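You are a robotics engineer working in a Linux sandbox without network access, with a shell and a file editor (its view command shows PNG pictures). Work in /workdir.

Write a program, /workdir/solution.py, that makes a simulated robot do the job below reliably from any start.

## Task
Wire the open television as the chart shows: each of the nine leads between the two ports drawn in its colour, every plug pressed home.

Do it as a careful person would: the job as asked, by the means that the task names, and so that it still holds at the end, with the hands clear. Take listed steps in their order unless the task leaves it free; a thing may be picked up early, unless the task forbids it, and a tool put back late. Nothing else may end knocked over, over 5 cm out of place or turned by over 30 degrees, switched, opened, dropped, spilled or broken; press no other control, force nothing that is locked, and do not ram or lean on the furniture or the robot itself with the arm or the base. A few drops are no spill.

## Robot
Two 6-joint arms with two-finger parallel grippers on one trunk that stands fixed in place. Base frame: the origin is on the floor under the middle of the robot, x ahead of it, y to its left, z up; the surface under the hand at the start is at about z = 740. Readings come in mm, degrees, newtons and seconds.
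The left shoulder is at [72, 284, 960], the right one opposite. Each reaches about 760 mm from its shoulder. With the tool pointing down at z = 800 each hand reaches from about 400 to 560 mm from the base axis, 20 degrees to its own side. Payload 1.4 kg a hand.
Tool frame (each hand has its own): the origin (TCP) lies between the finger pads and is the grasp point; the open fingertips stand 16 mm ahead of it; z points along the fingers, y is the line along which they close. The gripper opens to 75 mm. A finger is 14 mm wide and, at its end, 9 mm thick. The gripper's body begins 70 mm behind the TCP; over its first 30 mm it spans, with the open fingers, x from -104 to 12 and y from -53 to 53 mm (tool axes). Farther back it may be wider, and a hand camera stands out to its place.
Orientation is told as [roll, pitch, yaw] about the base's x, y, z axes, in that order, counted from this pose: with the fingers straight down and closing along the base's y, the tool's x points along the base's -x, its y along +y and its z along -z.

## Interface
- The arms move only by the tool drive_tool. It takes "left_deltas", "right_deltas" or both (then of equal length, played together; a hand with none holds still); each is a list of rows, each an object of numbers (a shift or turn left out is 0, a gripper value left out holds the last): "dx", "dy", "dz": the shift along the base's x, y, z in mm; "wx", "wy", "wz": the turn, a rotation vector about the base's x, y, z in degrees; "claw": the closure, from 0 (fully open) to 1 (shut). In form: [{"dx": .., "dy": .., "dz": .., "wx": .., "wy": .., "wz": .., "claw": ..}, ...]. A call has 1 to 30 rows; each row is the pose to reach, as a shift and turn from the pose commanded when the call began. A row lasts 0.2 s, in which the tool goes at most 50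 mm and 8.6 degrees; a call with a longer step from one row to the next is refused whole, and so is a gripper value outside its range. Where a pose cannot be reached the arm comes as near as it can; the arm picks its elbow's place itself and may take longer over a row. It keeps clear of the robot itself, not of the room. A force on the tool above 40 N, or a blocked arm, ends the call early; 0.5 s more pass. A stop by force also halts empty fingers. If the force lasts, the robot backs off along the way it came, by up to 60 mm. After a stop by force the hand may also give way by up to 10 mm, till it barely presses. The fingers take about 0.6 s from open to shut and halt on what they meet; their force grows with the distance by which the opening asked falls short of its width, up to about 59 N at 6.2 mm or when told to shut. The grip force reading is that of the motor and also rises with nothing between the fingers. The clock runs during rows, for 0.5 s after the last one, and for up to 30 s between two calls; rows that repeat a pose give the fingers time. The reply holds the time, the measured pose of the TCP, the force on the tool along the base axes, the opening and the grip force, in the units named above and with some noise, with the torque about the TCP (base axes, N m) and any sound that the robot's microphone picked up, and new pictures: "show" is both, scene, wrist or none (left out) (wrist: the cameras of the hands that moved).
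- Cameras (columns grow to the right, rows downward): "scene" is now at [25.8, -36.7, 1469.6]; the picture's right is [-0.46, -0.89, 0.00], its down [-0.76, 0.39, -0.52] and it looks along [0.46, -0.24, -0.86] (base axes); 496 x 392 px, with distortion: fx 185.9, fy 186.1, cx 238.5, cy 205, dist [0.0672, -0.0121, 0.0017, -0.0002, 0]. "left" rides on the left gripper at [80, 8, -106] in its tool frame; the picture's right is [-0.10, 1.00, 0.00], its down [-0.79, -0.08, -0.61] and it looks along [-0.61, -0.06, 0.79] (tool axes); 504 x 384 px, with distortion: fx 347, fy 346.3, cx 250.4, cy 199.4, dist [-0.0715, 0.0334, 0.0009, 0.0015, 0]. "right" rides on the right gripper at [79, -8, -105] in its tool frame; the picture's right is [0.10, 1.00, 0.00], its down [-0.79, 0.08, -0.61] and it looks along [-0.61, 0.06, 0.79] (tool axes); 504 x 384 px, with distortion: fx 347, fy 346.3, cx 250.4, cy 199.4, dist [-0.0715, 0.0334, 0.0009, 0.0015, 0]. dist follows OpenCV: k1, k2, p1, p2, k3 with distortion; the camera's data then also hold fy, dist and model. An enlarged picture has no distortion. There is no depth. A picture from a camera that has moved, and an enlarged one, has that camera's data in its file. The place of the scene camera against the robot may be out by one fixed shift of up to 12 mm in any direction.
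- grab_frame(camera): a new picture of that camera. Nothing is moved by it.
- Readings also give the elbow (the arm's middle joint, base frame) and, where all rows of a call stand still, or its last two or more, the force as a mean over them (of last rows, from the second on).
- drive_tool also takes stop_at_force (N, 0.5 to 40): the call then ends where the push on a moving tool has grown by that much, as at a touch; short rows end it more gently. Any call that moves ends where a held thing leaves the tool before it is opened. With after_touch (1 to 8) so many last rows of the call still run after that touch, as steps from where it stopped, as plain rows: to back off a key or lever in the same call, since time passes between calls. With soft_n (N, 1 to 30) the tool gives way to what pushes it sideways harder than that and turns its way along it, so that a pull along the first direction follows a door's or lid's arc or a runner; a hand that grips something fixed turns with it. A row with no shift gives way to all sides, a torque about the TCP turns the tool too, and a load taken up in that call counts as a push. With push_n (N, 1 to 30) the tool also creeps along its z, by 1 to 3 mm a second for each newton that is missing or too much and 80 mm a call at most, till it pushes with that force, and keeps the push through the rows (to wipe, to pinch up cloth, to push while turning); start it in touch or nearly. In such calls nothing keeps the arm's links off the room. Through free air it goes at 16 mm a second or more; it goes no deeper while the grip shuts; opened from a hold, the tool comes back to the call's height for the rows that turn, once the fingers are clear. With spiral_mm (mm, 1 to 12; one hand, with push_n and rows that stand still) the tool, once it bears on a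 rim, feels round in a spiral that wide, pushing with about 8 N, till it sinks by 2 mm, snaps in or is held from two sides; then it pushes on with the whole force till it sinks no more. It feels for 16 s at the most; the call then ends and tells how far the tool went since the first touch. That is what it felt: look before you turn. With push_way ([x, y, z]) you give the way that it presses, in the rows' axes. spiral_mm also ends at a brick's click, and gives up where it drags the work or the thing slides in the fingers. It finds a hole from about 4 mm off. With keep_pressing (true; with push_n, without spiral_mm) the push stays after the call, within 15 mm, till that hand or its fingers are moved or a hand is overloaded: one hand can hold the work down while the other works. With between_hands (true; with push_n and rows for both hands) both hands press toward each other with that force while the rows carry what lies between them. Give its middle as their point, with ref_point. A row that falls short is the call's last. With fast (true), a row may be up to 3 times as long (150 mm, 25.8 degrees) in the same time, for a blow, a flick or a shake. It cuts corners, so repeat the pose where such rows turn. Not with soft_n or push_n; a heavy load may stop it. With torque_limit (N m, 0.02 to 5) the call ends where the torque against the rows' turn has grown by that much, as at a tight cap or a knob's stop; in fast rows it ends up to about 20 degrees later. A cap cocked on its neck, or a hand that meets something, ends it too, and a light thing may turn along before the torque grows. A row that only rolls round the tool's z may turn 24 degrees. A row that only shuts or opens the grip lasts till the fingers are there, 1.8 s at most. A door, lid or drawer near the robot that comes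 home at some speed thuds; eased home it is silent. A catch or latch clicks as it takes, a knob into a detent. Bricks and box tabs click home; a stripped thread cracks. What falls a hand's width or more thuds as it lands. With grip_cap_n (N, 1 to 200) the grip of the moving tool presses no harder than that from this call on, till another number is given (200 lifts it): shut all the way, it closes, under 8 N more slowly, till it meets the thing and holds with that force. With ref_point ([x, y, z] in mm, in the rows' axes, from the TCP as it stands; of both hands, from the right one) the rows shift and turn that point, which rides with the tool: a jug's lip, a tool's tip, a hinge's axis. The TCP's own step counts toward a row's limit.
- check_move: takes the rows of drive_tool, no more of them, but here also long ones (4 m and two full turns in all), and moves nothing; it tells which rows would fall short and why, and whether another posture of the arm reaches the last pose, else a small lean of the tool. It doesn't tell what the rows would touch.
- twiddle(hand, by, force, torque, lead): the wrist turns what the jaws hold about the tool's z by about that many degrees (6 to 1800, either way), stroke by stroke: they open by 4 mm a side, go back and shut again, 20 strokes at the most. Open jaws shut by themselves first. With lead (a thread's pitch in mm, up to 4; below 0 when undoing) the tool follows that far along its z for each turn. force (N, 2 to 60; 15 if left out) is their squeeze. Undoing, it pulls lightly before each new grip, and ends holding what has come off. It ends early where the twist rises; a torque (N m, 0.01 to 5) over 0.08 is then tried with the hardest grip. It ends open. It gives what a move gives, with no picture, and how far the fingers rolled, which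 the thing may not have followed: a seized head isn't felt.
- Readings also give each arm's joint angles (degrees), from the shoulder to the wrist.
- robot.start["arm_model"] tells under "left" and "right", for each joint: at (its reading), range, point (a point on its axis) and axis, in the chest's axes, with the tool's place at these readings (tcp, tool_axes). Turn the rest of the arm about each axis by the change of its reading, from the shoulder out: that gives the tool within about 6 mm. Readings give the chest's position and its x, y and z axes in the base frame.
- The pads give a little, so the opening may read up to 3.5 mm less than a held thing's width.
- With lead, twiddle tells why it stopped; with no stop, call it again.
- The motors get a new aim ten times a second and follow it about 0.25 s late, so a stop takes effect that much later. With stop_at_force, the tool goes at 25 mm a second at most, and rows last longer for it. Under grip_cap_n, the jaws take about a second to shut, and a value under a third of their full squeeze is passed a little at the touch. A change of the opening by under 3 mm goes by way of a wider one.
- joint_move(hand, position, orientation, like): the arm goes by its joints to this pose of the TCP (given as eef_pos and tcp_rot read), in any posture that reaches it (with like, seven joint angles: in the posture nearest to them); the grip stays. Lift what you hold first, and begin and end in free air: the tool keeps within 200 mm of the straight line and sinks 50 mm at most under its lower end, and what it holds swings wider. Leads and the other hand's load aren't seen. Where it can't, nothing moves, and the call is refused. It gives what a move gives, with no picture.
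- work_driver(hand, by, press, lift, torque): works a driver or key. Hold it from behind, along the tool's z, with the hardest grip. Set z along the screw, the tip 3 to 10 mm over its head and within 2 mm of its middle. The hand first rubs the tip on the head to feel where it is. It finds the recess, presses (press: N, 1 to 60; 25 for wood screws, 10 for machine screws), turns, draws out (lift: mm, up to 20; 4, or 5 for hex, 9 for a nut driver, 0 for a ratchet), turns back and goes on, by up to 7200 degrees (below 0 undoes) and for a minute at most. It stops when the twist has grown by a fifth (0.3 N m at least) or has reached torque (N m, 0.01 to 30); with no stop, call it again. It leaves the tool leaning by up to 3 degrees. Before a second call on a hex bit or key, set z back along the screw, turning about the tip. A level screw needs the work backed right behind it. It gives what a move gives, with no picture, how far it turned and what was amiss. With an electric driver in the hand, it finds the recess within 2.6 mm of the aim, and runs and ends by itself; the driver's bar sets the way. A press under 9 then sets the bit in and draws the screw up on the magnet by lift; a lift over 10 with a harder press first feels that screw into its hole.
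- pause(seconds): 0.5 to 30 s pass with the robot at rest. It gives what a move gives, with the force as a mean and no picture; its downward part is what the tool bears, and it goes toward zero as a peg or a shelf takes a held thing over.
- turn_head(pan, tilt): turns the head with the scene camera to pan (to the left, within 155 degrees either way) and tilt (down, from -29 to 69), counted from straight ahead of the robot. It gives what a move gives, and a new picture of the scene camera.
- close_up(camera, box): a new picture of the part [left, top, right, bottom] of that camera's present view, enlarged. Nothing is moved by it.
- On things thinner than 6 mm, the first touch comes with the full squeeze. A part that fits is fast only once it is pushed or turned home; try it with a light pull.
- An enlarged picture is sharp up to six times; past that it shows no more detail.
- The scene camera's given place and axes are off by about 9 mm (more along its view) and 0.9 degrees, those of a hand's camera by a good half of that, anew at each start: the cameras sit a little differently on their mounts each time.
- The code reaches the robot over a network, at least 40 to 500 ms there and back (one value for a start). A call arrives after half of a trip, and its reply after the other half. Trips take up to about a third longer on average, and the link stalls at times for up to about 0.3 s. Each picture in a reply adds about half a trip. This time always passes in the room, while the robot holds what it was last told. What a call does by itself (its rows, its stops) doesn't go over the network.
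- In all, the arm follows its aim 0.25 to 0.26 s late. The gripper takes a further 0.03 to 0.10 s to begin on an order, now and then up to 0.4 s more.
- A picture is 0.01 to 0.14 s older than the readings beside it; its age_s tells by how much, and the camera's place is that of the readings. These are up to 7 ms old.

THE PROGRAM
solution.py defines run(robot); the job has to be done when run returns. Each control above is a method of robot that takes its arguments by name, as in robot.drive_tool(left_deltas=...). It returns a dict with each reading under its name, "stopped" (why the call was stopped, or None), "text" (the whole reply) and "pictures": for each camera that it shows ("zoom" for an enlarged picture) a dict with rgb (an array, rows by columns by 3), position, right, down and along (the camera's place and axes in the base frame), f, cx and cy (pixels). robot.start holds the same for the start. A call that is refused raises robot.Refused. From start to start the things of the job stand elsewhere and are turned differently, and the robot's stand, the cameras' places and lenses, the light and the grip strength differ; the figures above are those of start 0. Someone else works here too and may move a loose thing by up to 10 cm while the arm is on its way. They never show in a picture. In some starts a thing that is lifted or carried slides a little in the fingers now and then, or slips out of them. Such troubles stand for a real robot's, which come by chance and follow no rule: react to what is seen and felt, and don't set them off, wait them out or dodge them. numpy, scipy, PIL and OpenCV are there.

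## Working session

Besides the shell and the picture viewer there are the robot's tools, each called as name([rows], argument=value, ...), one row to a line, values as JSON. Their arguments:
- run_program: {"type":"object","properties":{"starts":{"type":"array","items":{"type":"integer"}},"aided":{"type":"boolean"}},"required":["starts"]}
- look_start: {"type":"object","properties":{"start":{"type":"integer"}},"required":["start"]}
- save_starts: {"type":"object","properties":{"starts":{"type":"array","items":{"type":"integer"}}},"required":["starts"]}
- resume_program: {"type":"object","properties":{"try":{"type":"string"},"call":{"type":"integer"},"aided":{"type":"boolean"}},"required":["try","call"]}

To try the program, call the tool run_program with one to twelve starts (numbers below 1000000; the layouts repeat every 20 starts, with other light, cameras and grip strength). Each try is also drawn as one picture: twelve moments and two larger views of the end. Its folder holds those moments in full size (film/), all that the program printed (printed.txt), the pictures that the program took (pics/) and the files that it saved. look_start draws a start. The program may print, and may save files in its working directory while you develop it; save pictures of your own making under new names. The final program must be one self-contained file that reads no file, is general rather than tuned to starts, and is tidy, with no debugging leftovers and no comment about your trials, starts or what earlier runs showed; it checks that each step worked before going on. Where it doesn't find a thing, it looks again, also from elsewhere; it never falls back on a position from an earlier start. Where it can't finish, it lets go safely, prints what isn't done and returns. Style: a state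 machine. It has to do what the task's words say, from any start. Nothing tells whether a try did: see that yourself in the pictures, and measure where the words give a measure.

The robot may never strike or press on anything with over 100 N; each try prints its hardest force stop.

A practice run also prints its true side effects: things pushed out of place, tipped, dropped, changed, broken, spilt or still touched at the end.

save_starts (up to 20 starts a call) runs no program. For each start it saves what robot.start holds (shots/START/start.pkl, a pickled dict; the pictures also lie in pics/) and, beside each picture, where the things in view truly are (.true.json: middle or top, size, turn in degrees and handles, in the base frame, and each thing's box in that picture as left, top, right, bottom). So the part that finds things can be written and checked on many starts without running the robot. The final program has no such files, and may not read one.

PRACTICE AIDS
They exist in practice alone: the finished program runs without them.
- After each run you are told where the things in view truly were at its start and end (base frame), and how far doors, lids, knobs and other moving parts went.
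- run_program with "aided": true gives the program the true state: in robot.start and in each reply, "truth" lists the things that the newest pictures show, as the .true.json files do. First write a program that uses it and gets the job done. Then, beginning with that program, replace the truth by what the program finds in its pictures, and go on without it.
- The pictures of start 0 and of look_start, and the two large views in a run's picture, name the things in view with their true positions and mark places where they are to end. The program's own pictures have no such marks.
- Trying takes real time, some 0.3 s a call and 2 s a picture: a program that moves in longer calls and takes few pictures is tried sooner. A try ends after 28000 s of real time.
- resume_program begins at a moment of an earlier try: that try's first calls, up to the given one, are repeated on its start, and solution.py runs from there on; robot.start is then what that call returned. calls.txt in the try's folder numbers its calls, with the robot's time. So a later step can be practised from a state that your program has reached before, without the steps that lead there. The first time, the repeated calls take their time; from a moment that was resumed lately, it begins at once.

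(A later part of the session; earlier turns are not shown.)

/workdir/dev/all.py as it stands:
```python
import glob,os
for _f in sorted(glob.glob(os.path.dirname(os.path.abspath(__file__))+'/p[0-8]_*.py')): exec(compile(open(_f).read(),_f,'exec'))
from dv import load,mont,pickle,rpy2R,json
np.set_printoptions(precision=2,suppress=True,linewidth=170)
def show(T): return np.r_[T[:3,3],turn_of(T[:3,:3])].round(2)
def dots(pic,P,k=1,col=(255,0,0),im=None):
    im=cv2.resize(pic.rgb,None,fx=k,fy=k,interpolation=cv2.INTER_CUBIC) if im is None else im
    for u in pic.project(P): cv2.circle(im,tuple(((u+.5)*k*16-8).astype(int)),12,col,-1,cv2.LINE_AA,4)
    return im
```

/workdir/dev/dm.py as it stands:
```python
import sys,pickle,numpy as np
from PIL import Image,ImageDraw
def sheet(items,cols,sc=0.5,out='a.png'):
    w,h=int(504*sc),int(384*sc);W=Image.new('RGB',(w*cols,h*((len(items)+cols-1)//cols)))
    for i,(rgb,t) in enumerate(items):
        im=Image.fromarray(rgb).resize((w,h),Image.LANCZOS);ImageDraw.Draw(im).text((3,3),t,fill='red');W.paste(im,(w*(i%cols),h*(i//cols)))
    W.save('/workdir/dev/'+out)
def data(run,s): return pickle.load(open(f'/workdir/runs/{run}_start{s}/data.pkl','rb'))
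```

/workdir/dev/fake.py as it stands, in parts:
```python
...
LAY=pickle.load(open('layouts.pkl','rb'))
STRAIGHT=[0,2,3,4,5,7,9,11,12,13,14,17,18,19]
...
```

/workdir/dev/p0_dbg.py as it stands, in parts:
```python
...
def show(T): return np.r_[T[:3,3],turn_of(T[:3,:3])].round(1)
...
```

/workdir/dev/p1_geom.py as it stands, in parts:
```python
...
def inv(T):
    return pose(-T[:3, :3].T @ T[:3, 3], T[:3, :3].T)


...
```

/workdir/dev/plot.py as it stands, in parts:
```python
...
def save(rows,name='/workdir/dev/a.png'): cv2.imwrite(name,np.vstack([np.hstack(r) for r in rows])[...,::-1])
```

```bash
cd /workdir/dev; cat p7_*.py p8_*.py; cat e31.py; cat x2.py; cat fake.py
```

```text
# ---------------------------------------------------------------- the job

PARKED = {"left": pose([100, 580, 1000], DOWN), "right": pose([100, -600, 1000], DOWN)}
VIEWS = [(0, 60), (-20, 52), (20, 52)]  # the head's pan and tilt
TRAY = np.array([(-90, -560, TRAY_Z), (330, -100, TRAY_Z)])
BENCH = np.array([(-160, -680, TRAY_Z), (400, 340, TRAY_Z)])
PATIENCE = 3  # so many setbacks with one lead, and the others come first
GIVE_UP = 6


class Job:
    """The state machine. Each state is a method that gives the next one; a setback leads to `recover`."""

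    def __init__(self, robot):
        self.rig = Rig(robot)
        self.left, self.right = self.rig.left, self.rig.right
        self.leads, self.lead = [], None
        self.plugs = self.way_up = self.meeting = None

    def run(self):
        state = self.survey
        while state is not None:
            log("STATE", state.__name__, self.lead and self.lead.colour, self.rig.reply["clock"])
            try:
                state = state()
            except Setback as setback:
                log("SETBACK", state.__name__, setback)
                dbg_over(self.rig)
                state = self.after(setback)

    def after(self, setback):
        if self.lead is None or self.lead.setbacks > GIVE_UP + 2:
            print(f"Stopping: {setback}.")
            self.report()
            return None

        self.lead.setbacks += 1
        return self.recover

    def park(self):
        ends = {arm: arm.corrected(PARKED[arm.name]) for arm in (self.left, self.right)}
        if any(norm((arm.tool() - T)[:3, 3]) > 50 for arm, T in ends.items()):
            self.rig.move({arm: [T] for arm, T in ends.items()})

    def views(self):
        """Turns the head to one view after another, and yields at each from which the set is found."""
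        for pan, tilt in VIEWS:
            self.rig.turn_head(pan, tilt)
            T, share = find_set(self.rig.camera)
            log("set", pan, show(T), share)
            if share > 0.4:
                self.rig.base = inv(T)
                yield

    def survey(self):
        self.left.move(pose([300, 250, 1000], DOWN))
        self.park()
        for _ in self.views():
            chart = find_chart(self.rig.look())
            pairs = read_chart(self.rig.look(apply(chart, SET_CORNERS * 1.2)), chart)
            if pairs:
                self.leads = [Lead(colour, sockets) for colour, sockets in pairs.items()]
                self.leads.sort(key=lambda lead: -mouth(lead.sockets[0]) @ [0.7, 1, 0])
                dbg_choose(self)
                return self.choose
        raise Setback("the set or its chart isn't to be seen")

    def choose(self):
        """Checks which plugs stand in their ports, and takes on the next lead."""
        self.park()
        for _ in self.views():
            pic = self.rig.look(SET_CORNERS)
            pic.T = inv(locate_set(pic, np.eye(4), 0, leeway((5, 5, 4), (1, 1, 2)))[0]) @ pic.T
            dbg_stands(self, pic)
            break
        waiting = [lead for lead in self.leads if len(lead.seated) < 2 and lead.setbacks < GIVE_UP]
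        self.lead = min(waiting, key=lambda lead: lead.setbacks // PATIENCE, default=None)
        if self.lead is None:
            return self.finish
        return self.unplug if self.lead.seated else self.find

    def find(self):
        arm = self.right
        for _ in self.views():
            for low, high in (TRAY, BENCH):
                pic = self.rig.look(lattice(*zip(low, high)))
                if high[1] < 0:
                    pic.hide(SET_CORNERS)
                score, plugs = find_lead(pic, self.lead, low - 40, high + 40)
                log("found", round(score, 2), [np.r_[plug[:3, 3], heading(plug[:3, 2])] for plug in plugs])
                if score > 1.0:
                    self.plugs = sorted(plugs, key=lambda plug: -arm.room(tongue_grasp(arm, plug)))
                    return self.pick
        raise Setback("it isn't to be seen")

    def pick(self):
        arm, (plug, other) = self.right, self.plugs
        arm.move(arm.eased(pose([100, -150, 200], DOWN)), arm.eased(pose([80, -70, 150], DOWN)), opening=70)
        arm.sight_set()
        length = plug[:3, 3] - other[:3, 3]
        if norm(length) > CABLE + 35:
            plug = plug_pose(plug[:3, 3], heading(length), -90)
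        plug = pick_up(arm, self.lead, plug)
        self.way_up = [arm.tool(), *way_up(arm, plug, plug[:3, 3] - length)]
        arm.move(*self.way_up[1:], pace=25)
        return self.stand

    def stand(self):
        stand_plug(self.right, self.lead)
        dbg_truth(self.rig, self.lead, "standing")
        return self.take

    def come_over(self, goal):
        """Brings the open left hand from high above to 55 mm behind a pose, and corrects it by looks at the set."""
        arm = self.left
        arm.move(arm.eased(pose([40, 150, 200], DOWN)), arm.eased(lifted(goal, 140)), opening=50)
        seen = arm.sight_set()
        arm.move(backed(goal, 55), pace=25)
        if not arm.sight_set(near=seen) and not seen:
            raise Setback("the left hand doesn't see the set")

    def take(self):
        plug, angle = plug_pose(SPOT - [6, 0, 0], -90, -10), best_angle(self.left, self.lead.sockets[0], 15)
        log("angle", angle)
        self.come_over(plug @ inv(held_at(angle)))
        take_body(self.left, self.lead, plug, angle, SPOT[2])
        return self.carry

    def plan_meeting(self):
        left, right, (first, second) = self.left, self.right, self.lead.sockets
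        holds = held_at(best_angle(left, second, 25)), right.held
        self.meeting = meeting(left, right, mouth(first), holds, None if left.held is None else upright(left.held, first, 0))

    def carry(self):
        left, right, lead = self.left, self.right, self.lead
        views = [view_held(left)]
        self.rig.move({arm: [lifted(arm.tool(), 30)] for arm in (left, right)}, 15)
        check_hold(left, lead, [*views, view_held(left)])
        if room_at(left, left.held, lead.sockets[0]) < -2:
            raise Setback("its plug sits badly in the hand")
        self.plan_meeting()
        starts = {arm: lifted(arm.tool(), 70) for arm in (left, right)}
        ends = {left: upright(left.held, lead.sockets[0], 25), right: self.meeting @ inv(right.held)}
        highs = {left: lifted(ends[left], 55), right: lifted(ends[right], 35)}
        self.rig.move({arm: [*(arm.eased(blend(starts[arm], highs[arm], k)) for k in (0, 0.5, 1)), ends[arm]] for arm in ends}, 20)
        return self.insert

    def insert(self):
        arm, lead, sounds = self.left, self.lead, self.rig.sounds
        socket = lead.sockets[len(lead.seated)]
        views = [view_held(arm)]
        for height in (17, 10):
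            arm.settle(upright(arm.held, socket, height), 2, 1)
            arm.sight_set(near=height < 15)
        check_hold(arm, lead, [*views, view_held(arm)])
        plug_in(arm, lead, socket)
        pops = sounds["pop"]
        lead.seated.append(socket)
        log("SEATED", lead.colour, socket)
        let_go(arm, lead)
        if sounds["pop"] > pops:
            lead.seated.remove(socket)
            raise Setback("its plug came out again")
        if len(lead.seated) == 1:
            return self.hand_over
        arm.move(arm.eased(lifted(arm.tool(), 90)))
        return self.choose

    def hand_over(self):
        left, right, lead = self.left, self.right, self.lead
        angle = best_angle(left, lead.sockets[1], 25)
        left.move(left.eased(backed(self.meeting @ inv(held_at(angle)), 90)), opening=60)
        left.sight_set()
        right.sight_set()
        measure_held(right, lead, [view_held(right)], 2, span(24, 8), 1.0)
        take_body(left, lead, right.plug(), angle)
        check_hold(left, lead, [view_held(left)])
        right.grip(40)
        right.held = None
        right.move(backed(right.tool(), 30), right.eased(lifted(backed(right.tool(), 90), 30)), pace=15)
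        right.move(right.eased(pose([100, -220, 200], DOWN)))
        end = upright(left.held, lead.sockets[1], 25)
        left.move(*[left.eased(blend(left.tool(), lifted(end, 45), k)) for k in (0.5, 1)], end, pace=20)
        return self.insert

    def unplug(self):
        """Pulls out the one seated plug of a lead whose other plug was lost, to begin anew."""
        arm, lead = self.left, self.lead
        socket = lead.seated[0]
        angle = best_angle(arm, socket, 15)
        self.come_over(upright(held_at(angle), socket, -TONGUE))
        take_body(arm, lead, seated_plug(socket), angle, -TONGUE)
        arm.move(lifted(arm.tool(), 40), pace=4)
        lead.seated.clear()
        return self.give

    def give(self):
        """Passes the left hand's plug to the right hand."""
        left, right, lead = self.left, self.right, self.lead
        anchor = mouth(lead.seated[0]) if lead.seated else np.array([40, 40, 130])
        left.move(left.eased(pose(UP * (anchor[2] + 90 - left.plug()[2, 3])) @ left.tool()), pace=20)
        check_hold(left, lead, [view_held(left)])
        plug = meeting(left, right, anchor, (left.held, BY_TONGUE))
        left.settle(plug @ inv(left.held), 2, 1)
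        left.sight_set()
        right.move(right.eased(pose([100, -220, 220], DOWN)), right.eased(backed(plug @ inv(BY_TONGUE), 90)), opening=60)
        right.sight_set()
        take_tongue(right, lead, left.plug())
        return self.resume

    def recover(self):
        """Draws back each hand that holds nothing, and goes on from what is still held."""
        left, right, lead = self.left, self.right, self.lead
        for arm in (left, right):
            if not arm.holds() and arm.tool()[2, 3] < 190:
                withdraw(arm, lead, 120)
            elif not arm.holds():
                arm.held = None
        if lead.setbacks >= GIVE_UP:
            return self.give_up
        return self.resume if right.holds() else self.give if left.holds() else self.choose

    def resume(self):
        """Goes on with the lead in the right hand alone."""
        left, right, lead = self.left, self.right, self.lead
        if left.holds():
            withdraw(left, lead)
        if lead.seated:
            self.plan_meeting()
            right.move(self.meeting @ inv(right.held), pace=15)
            return self.hand_over
        left.move(left.eased(lifted(left.tool(), 30)), left.eased(pose([40, 250, 220], DOWN)))
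        right.move(right.eased(pose(UP * (290 - right.tool()[2, 3])) @ right.tool()), pace=20)
        return self.stand

    def give_up(self):
        """Lays the lead down, where it lay if it can, and lets go of it."""
        left, right, lead = self.left, self.right, self.lead
        if left.holds():
            withdraw(left, lead, 120)
        if right.holds():
            if not lead.seated and self.way_up:
                right.move(right.eased(pose(UP * (290 - right.tool()[2, 3])) @ right.tool()), *self.way_up[::-1], pace=20)
            withdraw(right, lead, 120)
        return self.choose

    def finish(self):
        dbg_over(self.rig)
        self.report()

    def report(self):
        for lead in self.leads:
            if len(lead.seated) < 2:
                print(f"Not done: the {lead.colour} lead has {len(lead.seated)} of its 2 plugs in.")
        if not self.leads:
            print("Not done: no lead is wired.")
        elif all(len(lead.seated) == 2 for lead in self.leads):
            print("All leads are wired.")


def run(robot):
    Job(robot).run()
_call=Rig.call
def call(self,control,**k):
    _N[0]+=1;r=_call(self,control,**k)
    if 'truth' in r: _TRUTH[0]=r['truth']
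    return r
Rig.call=call
def ONLY(seed):
    sets=[('pink','blue'),('brown','purple'),('white','yellow'),('red','orange'),('blue','green'),('brown','white')]
    return sets[seed%6]
def run(robot):
    job=Job(robot);job.survey();rig=job.rig;arm=job.right
    job.lead=[l for l in job.leads if l.colour=='red'][0]
    job.find();plug,other=job.plugs
    arm.move(arm.eased(pose([100, -150, 200], DOWN)), arm.eased(pose([80, -70, 150], DOWN)), opening=70)
    arm.sight_set()
    def leads(): print([(t['name'][:3],t['centre']) for t in _TRUTH[0] if t['name'].endswith('lead')][:3],trs('red'))
    # cable grip on red
    near=other if other[0,3]<plug[0,3] else plug;far=plug if near is other else other
    yaw=heading(far[:3,3]-near[:3,3]);mid=near[:3,3]+unit(far[:3,3]-near[:3,3])*90
    G=plug_pose(mid*[1,1,0]+[0,0,TRAY_Z+FINGERTIP],yaw,0)
    print('room',arm.room(G),arm.room(pose([-45,0,0])@G))
    arm.move(arm.eased(lifted(G,130)),lifted(G,40),opening=22)
    pic=arm.look()
    grid=apply(pose(mid*[1,1,0]+[0,0,TRAY_Z+2],rz(yaw)),lattice(span(30,1),span(45,1),[0])).reshape(61,91,3)
    uv=pic.project(grid);like=(likeness(sample(pic.log,uv),'red')*pic.shows(uv)).mean(0);off=like.argmax()-45;print('off',off,like.max())
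    G=pose(rz(yaw)@[0,off,0])@G
    arm.settle(lifted(G,12),1.2,2);arm.look()
    land(arm,lifted(G,-4),PAD,2);print('z',arm.tool()[2,3]-G[2,3]);print('w',arm.grip(0));arm.look()
    T=arm.tool();back=pose(rz(yaw)@[-45,0,0])
    arm.move(lifted(T,30),pace=10);dbg_over(rig);arm.move(back@lifted(T,30),back@lifted(T,3),pace=10);print('w',arm.get('grip_width'));arm.grip(20);arm.move(back@lifted(T,100))
    rig.look(lattice(*zip(*TRAY)));leads()
    # press on the tray and drag
    G=pose(rz(yaw)@[20,17,0])@G
    arm.move(lifted(G,30),opening=0);arm.shake_to(lifted(G,0),5);print('F',arm.get('force'))
    arm.move(lifted(G,-25),pace=5);print('F',arm.get('force'),arm.tool()[:3,3]-G[:3,3])
    arm.move(pose([-50,0,-25])@G,pace=5);print('F',arm.get('force'),arm.tool()[:3,3]-G[:3,3])
    arm.move(lifted(arm.tool(),100));job.park()
    rig.look(lattice(*zip(*TRAY)));leads()
    # side views of the hand
    for T in (pose([330,-100,1050],rz(90)@rx(40)@DOWN),pose([330,-100,1050],rz(0)@rx(70)@DOWN)):
        arm.move(arm.corrected(T),opening=10);pic=rig.look(apply(arm.tool(),lattice([-120,120],[0],[-200,30])))
        pickle.dump((pic.T,pic.f,pic.c,arm.tool()),open(f'side{_N[0]}.pkl','wb'))
from all import *
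import all as A
A.log=lambda *a:None
PAIRS=dict(pink=(14,17),blue=(13,16),purple=(12,15),white=(10,9),orange=(8,11),brown=(3,7),red=(2,6),yellow=(1,5),green=(0,4))
LAY=pickle.load(open('layouts.pkl','rb'))
STRAIGHT=[0,2,3,4,5,7,9,11,12,13,14,17,18,19]
class FR: pass
def fake(S):
    rig=FR();rig.base=inv(S);arms=[]
    for n in ('left','right'):
        a=Arm.__new__(Arm);a.rig,a.name,a.shift,a.tilt,a.held=rig,n,np.zeros(3),np.eye(3),None;arms.append(a)
    return arms
```

View /workdir/start0/pics/000_scene.png

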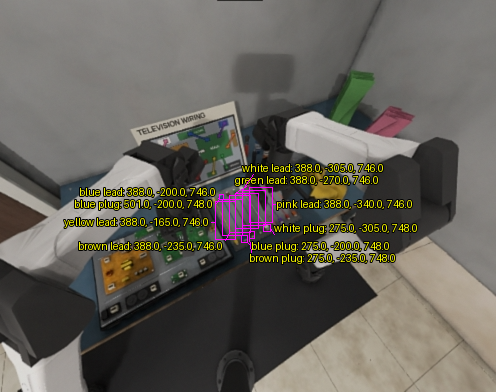

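```bash
cd /workdir; ls; ls runs 2>/dev/null | tail -5; cat dev/lg.sh; cat dev/top.py; cat dev/all.py; cat dev/pops.py; cat dev/st.py | head -40
```

```text
dev
pics
runs
shots
solution.py
start0
046_start53
046_start58
046_start59
047_start40
048_start44
#!/bin/bash
# lg.sh run pattern maxchars starts...
r=$1;p=$2;m=$3;shift 3
for s in "$@"; do echo "== $s"; grep -E "$p" /workdir/runs/${r}_start$s/log.txt | sed 's/array//g;s/np.float64//g;s/np.True_/T/g;s/moved None //;s/true None//' | sed -E 's/([0-9]\.[0-9]{2})[0-9]+/\1/g; s/\[ +/[/g; s/ +\]/]/g' | tr -s ' ' | cut -c1-${W:-130} | tr '\n' ';' | cut -c1-$m; echo; done
import pickle,numpy as np,cv2
exec(open('p1_geom.py').read());exec(open('p2_tv.py').read())
L=pickle.load(open('layouts.pkl','rb'))
ims=[]
for s in (1,6,8,10,15,16):
    S,Y=L[s];im=np.full((520,520,3),255,np.uint8)
    px=lambda p:tuple(np.round([(760-p[1])*0.46,(850-p[0])*0.46]).astype(int).tolist())
    def poly(P,c,t=1): cv2.polylines(im,[np.array([px(p) for p in P])],True,c,t)
    rect=lambda a,b,c,d:np.array([[a,c,0],[b,c,0],[b,d,0],[a,d,0]])
    poly(rect(-60,160,-432,432),(0,0,0),2)
    for y in (300,-300): cv2.circle(im,px((60,y)),int(58*.46),(0,0,0),2)
    poly(apply(S,rect(-35,245,-108,340)),(0,120,0),2)
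    for k,p in enumerate(apply(S,SOCKETS*[1,1,0])):
        cv2.circle(im,px(p),3,(0,0,255),-1);cv2.putText(im,str(k),px(p),0,0.4,(0,0,0))
    for k in range(9): 
        a,b=apply(Y,[[-125,-35*k,0],[125,-35*k,0]]);cv2.line(im,px(a),px(b),(200,0,0),1)
    cv2.putText(im,str(s),(10,30),0,1,(0,0,0));ims.append(im)
    print(s,np.round(apply(S,SOCKETS*[1,1,0])[:,:2]).astype(int).tolist())
cv2.imwrite('a.png',np.vstack([np.hstack(ims[:3]),np.hstack(ims[3:])]))
import glob,os
for _f in sorted(glob.glob(os.path.dirname(os.path.abspath(__file__))+'/p[0-8]_*.py')): exec(compile(open(_f).read(),_f,'exec'))
from dv import load,mont,pickle,rpy2R,json
np.set_printoptions(precision=2,suppress=True,linewidth=170)
def show(T): return np.r_[T[:3,3],turn_of(T[:3,:3])].round(2)
def dots(pic,P,k=1,col=(255,0,0),im=None):
    im=cv2.resize(pic.rgb,None,fx=k,fy=k,interpolation=cv2.INTER_CUBIC) if im is None else im
    for u in pic.project(P): cv2.circle(im,tuple(((u+.5)*k*16-8).astype(int)),12,col,-1,cv2.LINE_AA,4)
    return im
import glob,re,sys
for d in sorted(glob.glob(f'/workdir/runs/{sys.argv[1]}_start*')):
    s=d.split('start')[-1];meet=a=None;o=[];cur=None
    for l in open(d+'/log.txt'):
        if l.startswith('STATE'):
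            _,st,col,t=l.split()
            if st=='carry': first=True
            if st=='hand_over':
                if cur: o.append(cur+' ok');cur=None
                first=False
        if l.startswith('meeting'): meet=re.sub(r'\s+',' ',l[8:l.index(']')+1])
        m=re.match(r'  held \d+ a (\S+)',l)
        if m: a=float(m[1])
        if l.startswith('SEATED') and first: cur=f"{col[:3]} {meet} a{a:.0f}"
        if l.startswith('SETBACK') and cur: o.append(cur+' POP');cur=None
    print(s,' | '.join(o))
import sys,re
from pd import *
run=sys.argv[1];it=[];rows=[]
for d in sorted(glob.glob(f'/workdir/runs/{run}_start*')):
    s=d.split('start')[-1];seen=set();buf=[];st=None
    for l in list(open(d+'/log.txt'))+['STATE x x 0']:
        if l.startswith('STATE'):
            if st=='take' and col not in seen:
                seen.add(col);ks=[int(b.split()[1]) for b in buf if b.startswith('close')];fail=any(b.startswith('SETBACK') for b in buf)
                if ks:
                    rs=[pickle.load(open(d+f'/k{k:04d}close.pkl','rb')) for k in ks];r=rs[0] if fail else rs[-1];P=r['P'];e=Rotation.from_matrix(rz(90)@P[:3,:3]@DOWN).as_euler('zyx',degrees=True)
                    if not fail: rows.append([*P[:2,3],*e,*[x['share'] for x in rs]])
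                    else:
                        print(s,col,P[:3,3].round(0),e.round(0),[round(x['share'],2) for x in rs],[b for b in buf if b.startswith('SETBACK')][0][13:60],r['truth'] and r['truth'][2])
                        for r in (rs[0],rs[-1]): r['dir']=d;it.append((wire(pic_of(r),r['P'],r['w']),f"{s} {r['n']} {col} {r['share']:.2f}"))
            _,st,col,t=l.split();buf=[]
        else: buf.append(l.strip())
rows=np.array(rows);print(len(rows),'x y twist tilt roll shares');print(np.percentile(rows,[0,5,25,50,75,95,100],axis=0))
if it: sheet(it[:30],6,0.52)
```

```bash
cd /workdir; ls runs/046_start58 | grep -v '^k' | head -40; ls runs/046_start58/pics | head -20; ls runs | grep 046; grep -c . runs/046_start58/log.txt; cat dev/pd.py; cat runs/047_start40/printed.txt | head -30
```

```text
calls.txt
film
film.png
log.txt
pics
printed.txt
s0007.pkl
s0114.pkl
s0283.pkl
s0295.pkl
s0308.pkl
s0321.pkl
s0538.pkl
s0563.pkl
s0579.pkl
s0595.pkl
s0611.pkl
s0720.pkl
s0882.pkl
s0894.pkl
s0906.pkl
s0918.pkl
s1022.pkl
s1099.pkl
s1119.pkl
s1131.pkl
s1151.pkl
s1163.pkl
s1175.pkl
s1187.pkl
s1209.pkl
s1231.pkl
solution.py
000_left.json
000_left.png
000_right.json
000_right.png
000_scene.json
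000_scene.png
004_scene.json
004_scene.png
005_scene.json
005_scene.png
006_zoom.json
006_zoom.png
007_scene.json
007_scene.png
008_zoom.json
008_zoom.png
009_scene.json
009_scene.png
010_zoom.json
010_zoom.png
046_start40
046_start42
046_start43
046_start44
046_start45
046_start47
046_start49
046_start51
046_start52
046_start53
046_start58
046_start59
1627
from all import *
from dm import sheet
from PIL import Image
def log(*a): pass
import all as _A;_A.log=log
class L_:
    def __init__(s,c,w): s.colour,s.width=c,w
def recs(run,s,tags=None):
    d=f'/workdir/runs/{run}_start{s}';out=[]
    calls=[l for l in open(d+'/calls.txt')]
    for f in sorted(glob.glob(d+'/k*.pkl')):
        r=pickle.load(open(f,'rb'))
        if tags is None or r['tag'] in tags: r['dir']=d;r['s']=s;r['lead']=L_(r['col'],r['w']);out.append(r)
    return out
def pic_of(d):
    if 'jpg' in d: d['rgb']=cv2.imdecode(d['jpg'],1)
    if 'rgb' not in d: d['rgb']=np.array(Image.open(file_of(d)).convert('RGB'))
    T=d['T'];p=Picture(dict(rgb=d['rgb'],position=T[:3,3],right=T[:3,0],down=T[:3,1],along=T[:3,2],f=d['f'][0],cx=d['c'][0],cy=d['c'][1]));p.mask=cv2.imdecode(d['mask'],0);return p
def wire(pic,P,w,k=1,gain=None):
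    gain=gain or float(np.clip(200/np.percentile(pic.rgb,97),1,2.5))
    im=cv2.resize(np.clip(pic.rgb*gain,0,255).astype(np.uint8),None,fx=k,fy=k,interpolation=cv2.INTER_CUBIC)
    for part in plug_parts(w):
        uv=(pic.project(apply(P,part))+.5)*k-.5
        h=cv2.convexHull(uv.astype(np.float32))[:,0]
        cv2.polylines(im,[np.round(h*16).astype(np.int32)],True,(255,0,255),1,cv2.LINE_AA,4)
    return im
_IX={}
def file_of(d,back=0):
    if d['dir'] not in _IX: _IX[d['dir']]=[(f[:-4]+'png',json.load(open(f))) for f in sorted(glob.glob(d['dir']+'/pics/*zoom.json'))]
    ix=_IX[d['dir']];k=min(range(len(ix)),key=lambda k:abs(ix[k][1]['f']-d['f'][0])+abs(ix[k][1]['cx']-d['c'][0])+abs(ix[k][1]['cy']-d['c'][1])+abs(int(ix[k][0].split('/')[-1].split('_')[0])-d['n']*1.3)*1e-3)
    return ix[k-back][0]
[413.7, 264.0, 819.2] [-2.7, -6.9, 6.4] []
[415.4, 273.4, 812.8] [-3.0, -3.7, 1.8] []
[412.0, 284.4, 832.1] [1.3, 0.5, -1.0] []
```

```bash
cd /workdir/runs/046_start58/pics; python -c "
from PIL import Image
fs=['007_scene.png','008_zoom.png','010_zoom.png','011_right.png']
import glob
print(sorted(glob.glob('01*.png')))
ims=[Image.open(f).convert('RGB').resize((700,550)) for f in sorted(glob.glob('00[7-9]*.png')+glob.glob('01[0-2]*.png'))[:6] if '009' not in f][:4]
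W=Image.new('RGB',(1400,1100))
for i,m in enumerate(ims): W.paste(m,(700*(i%2),550*(i//2)))
W.save('/workdir/dev/a.png')"
```

```text
['010_zoom.png', '013_right.png', '015_zoom.png', '019_zoom.png']
```

View /workdir/dev/a.png

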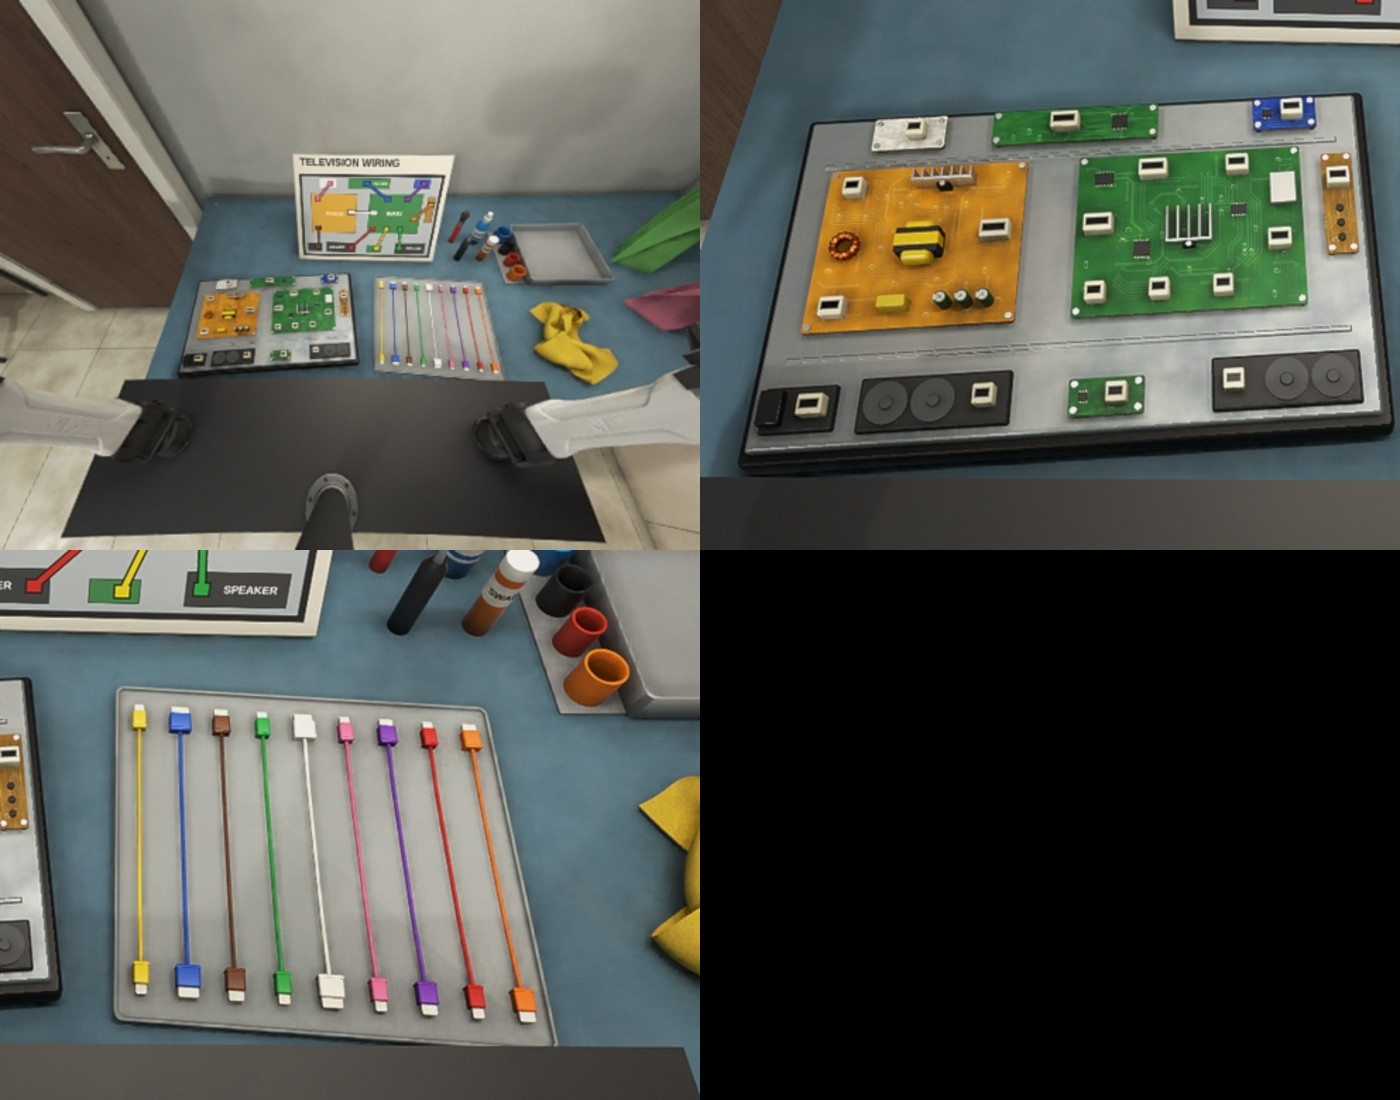

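```bash
cd /workdir; cat runs/048_start44/printed.txt | cut -c1-400; grep '  #' runs/048_start44/log.txt | tail -12 | cut -c1-170; cd dev; python -c "
from fake import *
for s in STRAIGHT:
    S,Y=LAY[s];print(s,show(S)[[0,1,5]],show(Y)[[0,1,5]],show(inv(S)@Y)[[0,1,5]])"; cat t5.py | head -30
```

```text
room 20.07998816328122 5.1878855024467825
off -17 0.852459
z -1.2833478976488095
w 1.3
w 1.4
[('yel', [350.0, -214.0, 746.0]), ('blu', [349.0, -249.0, 746.0]), ('bro', [348.0, -284.0, 746.0])] []
F [0.6 0.6 0.1]
F [-2.2  1.2 14.9] [ 0.9 -0.5 -3.6]
F [ 5.   3.3 18.2] [-4.5 -4.1 -1.7]
[('yel', [348.0, -215.0, 746.0]), ('blu', [347.0, -250.0, 746.0]), ('bro', [345.0, -285.0, 746.0])] []
Traceback (most recent call last):
  File "solution.py", line 1568, in run
    arm.move(arm.corrected(T),opening=10);pic=rig.look(apply(arm.tool(),lattice([-120,120],[0],[-200,30])))
    ~~~~~~~~^^^^^^^^^^^^^^^^^^^^^^^^^^^^^
  File "solution.py", line 947, in move
    self.follow(self.track(goals, pace), opening)
    ~~~~~~~~~~~^^^^^^^^^^^^^^^^^^^^^^^^^^^^^^^^^^
  File "solution.py", line 933, in follow
    self.rig.follow({self: track}, opening)
    ~~~~~~~~~~~~~~~^^^^^^^^^^^^^^^^^^^^^^^^
  File "solution.py", line 835, in follow
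    raise Setback("a pose was out of reach")
<run_path>.Setback: a pose was out of reach
  #17 r t=37 n=4 [  67.7 -431.4   -1.8    0.2    0.1   -1.3] F [ 0.5 -0.2 -0.5] w 1.4 
  #19 r t=40 n=8 [  27.2 -432.7  -23.6   -0.3   -0.6   -1.3] F [0.7 0.2 0.8] w 1.4 
  #20 r t=41 n=1 [  27.4 -432.5  -23.6   -0.5   -0.6   -1.2] F [-0.6  0.   0.9] w 20.2 
  #21 r t=43 n=3 [  24.7 -429.7   68.2   -0.     0.1   -1.2] F [ 1.9 -1.8  0.2] w 20.2 
  #23 r t=45 n=3 [  87.5 -415.9    3.6   -0.    -0.1   -1.3] F [-4.1  0.5  1.2] w 0.0 
  #24 r t=49 n=17 [  88.2 -414.9  -27.7   -0.    -0.1   -1.4] F [0.6 0.6 0.1] w 0.0 
  #25 r t=51 n=6 [  89.4 -415.6  -31.6   -0.    -0.    -1.4] F [-2.2  1.2 14.9] w 0.0 
  #26 r t=54 n=11 [  84.  -419.3  -29.7   -0.3   -8.8   -1. ] F [ 5.   3.3 18.2] w 0.0 
  #27 r t=56 n=4 [  83.  -420.4   66.9   -0.3   -8.5   -1.1] F [ 2.5 -2.4 -0.6] w 0.0 
  #28 l t=58 n=8 [-119.1  629.9  222.2    0.7    0.8   -0.8] F [-0.1 -0.9 -0.2] w 75.1 
  #28 r t=58 n=8 [-136.2 -560.6  207.8   -1.3    1.6   -1.6] F [-0.4  0.1 -1.1] w 0.0 
  #30 r t=60 n=14 [ -92.8 -471.9  217.4    4.3    7.5   13.9] F [-1.4  0.1 -1.2] w 10.0 right hand out of reach, approached as far as the arm can: row 3 (row 3: joint 4 a
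0 [265.68 -32.77   4.48] [ 388. -165.    0.] [ 111.62 -141.38   -4.48]
2 [332.6  -36.48   2.98] [ 391.   -218.     -3.92] [  48.88 -184.31   -6.9 ]
3 [259.36  24.37  -1.04] [ 382.   -165.      4.25] [ 126.07 -187.11    5.29]
4 [236.12 -53.04   2.25] [ 350.   -215.     -1.64] [ 107.42 -166.32   -3.89]
5 [284.61  -4.82   7.15] [ 407.   -176.     -3.29] [ 100.12 -185.09  -10.44]
7 [243.03 -68.9    7.02] [ 346.   -215.     -1.31] [  84.33 -157.59   -8.33]
9 [208.42 -34.97  -1.07] [ 338. -165.    0.] [ 131.98 -127.6     1.07]
11 [298.18 -44.67  -1.21] [ 401.   -225.     -6.88] [ 106.6  -178.12   -5.67]
12 [282.15  23.42  -0.34] [ 393.   -123.     -3.27] [ 111.71 -145.77   -2.93]
13 [204.88  -5.63  -6.43] [ 340. -167.    0.] [ 152.35 -145.22    6.43]
14 [239.7   11.95   4.4 ] [ 336.   -171.      0.98] [  81.99 -189.79   -3.42]
17 [248.32   0.05   7.  ] [ 334.   -169.      2.62] [  64.44 -178.23   -4.38]
18 [248.09  36.86   5.86] [ 347.   -130.     -3.92] [  81.36 -176.09   -9.78]
19 [235.77  66.85   2.12] [ 338. -115.    0.] [  95.44 -185.5    -2.12]
from pd import *
import time
cases=[(42,1287),(42,1291),(43,31),(43,406),(43,408),(44,135),(44,137),(45,1312),(47,195),(51,156),(51,283),(52,250),(52,252),(53,354),(53,401),(53,403),(59,163),(59,165)]
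it=[]
for s,n in cases:
    d=f'/workdir/runs/046_start{s}'
    try: r=pickle.load(open(d+f'/k{n:04d}close.pkl','rb'))
    except Exception: continue
    r['dir']=d;pic=pic_of(r);lead=L_(r['col'],r['w']);plug=r['guess'];first=abs(plug[0,3]-64)<1e-6
    t=time.time();reach=24 if first else 5
    shifts=lattice(span(reach,reach/13),span(reach,reach/13),[0])
    g=turned(plug,np.zeros(3),span(10,10),span(30,10),span(30,15)) if first else turned(plug,np.zeros(3),[0],span(10,10),span(12,12))
    T,sh=fit_plug([pic],lead,g,shifts,leeway((6,6,6),(4,5,6),unit(BODY-apply(inv(plug),pic.eye)),1.0),(4,4,6))
    it.append((wire(pic,T,r['w']),f"{s} {n} {r['share']:.2f}>{sh:.2f} t{np.degrees(np.arccos(-T[2,2])):.0f}/{r['truth'] and r['truth'][2]} {time.time()-t:.1f}s"))
sheet(it,6,0.52)
```

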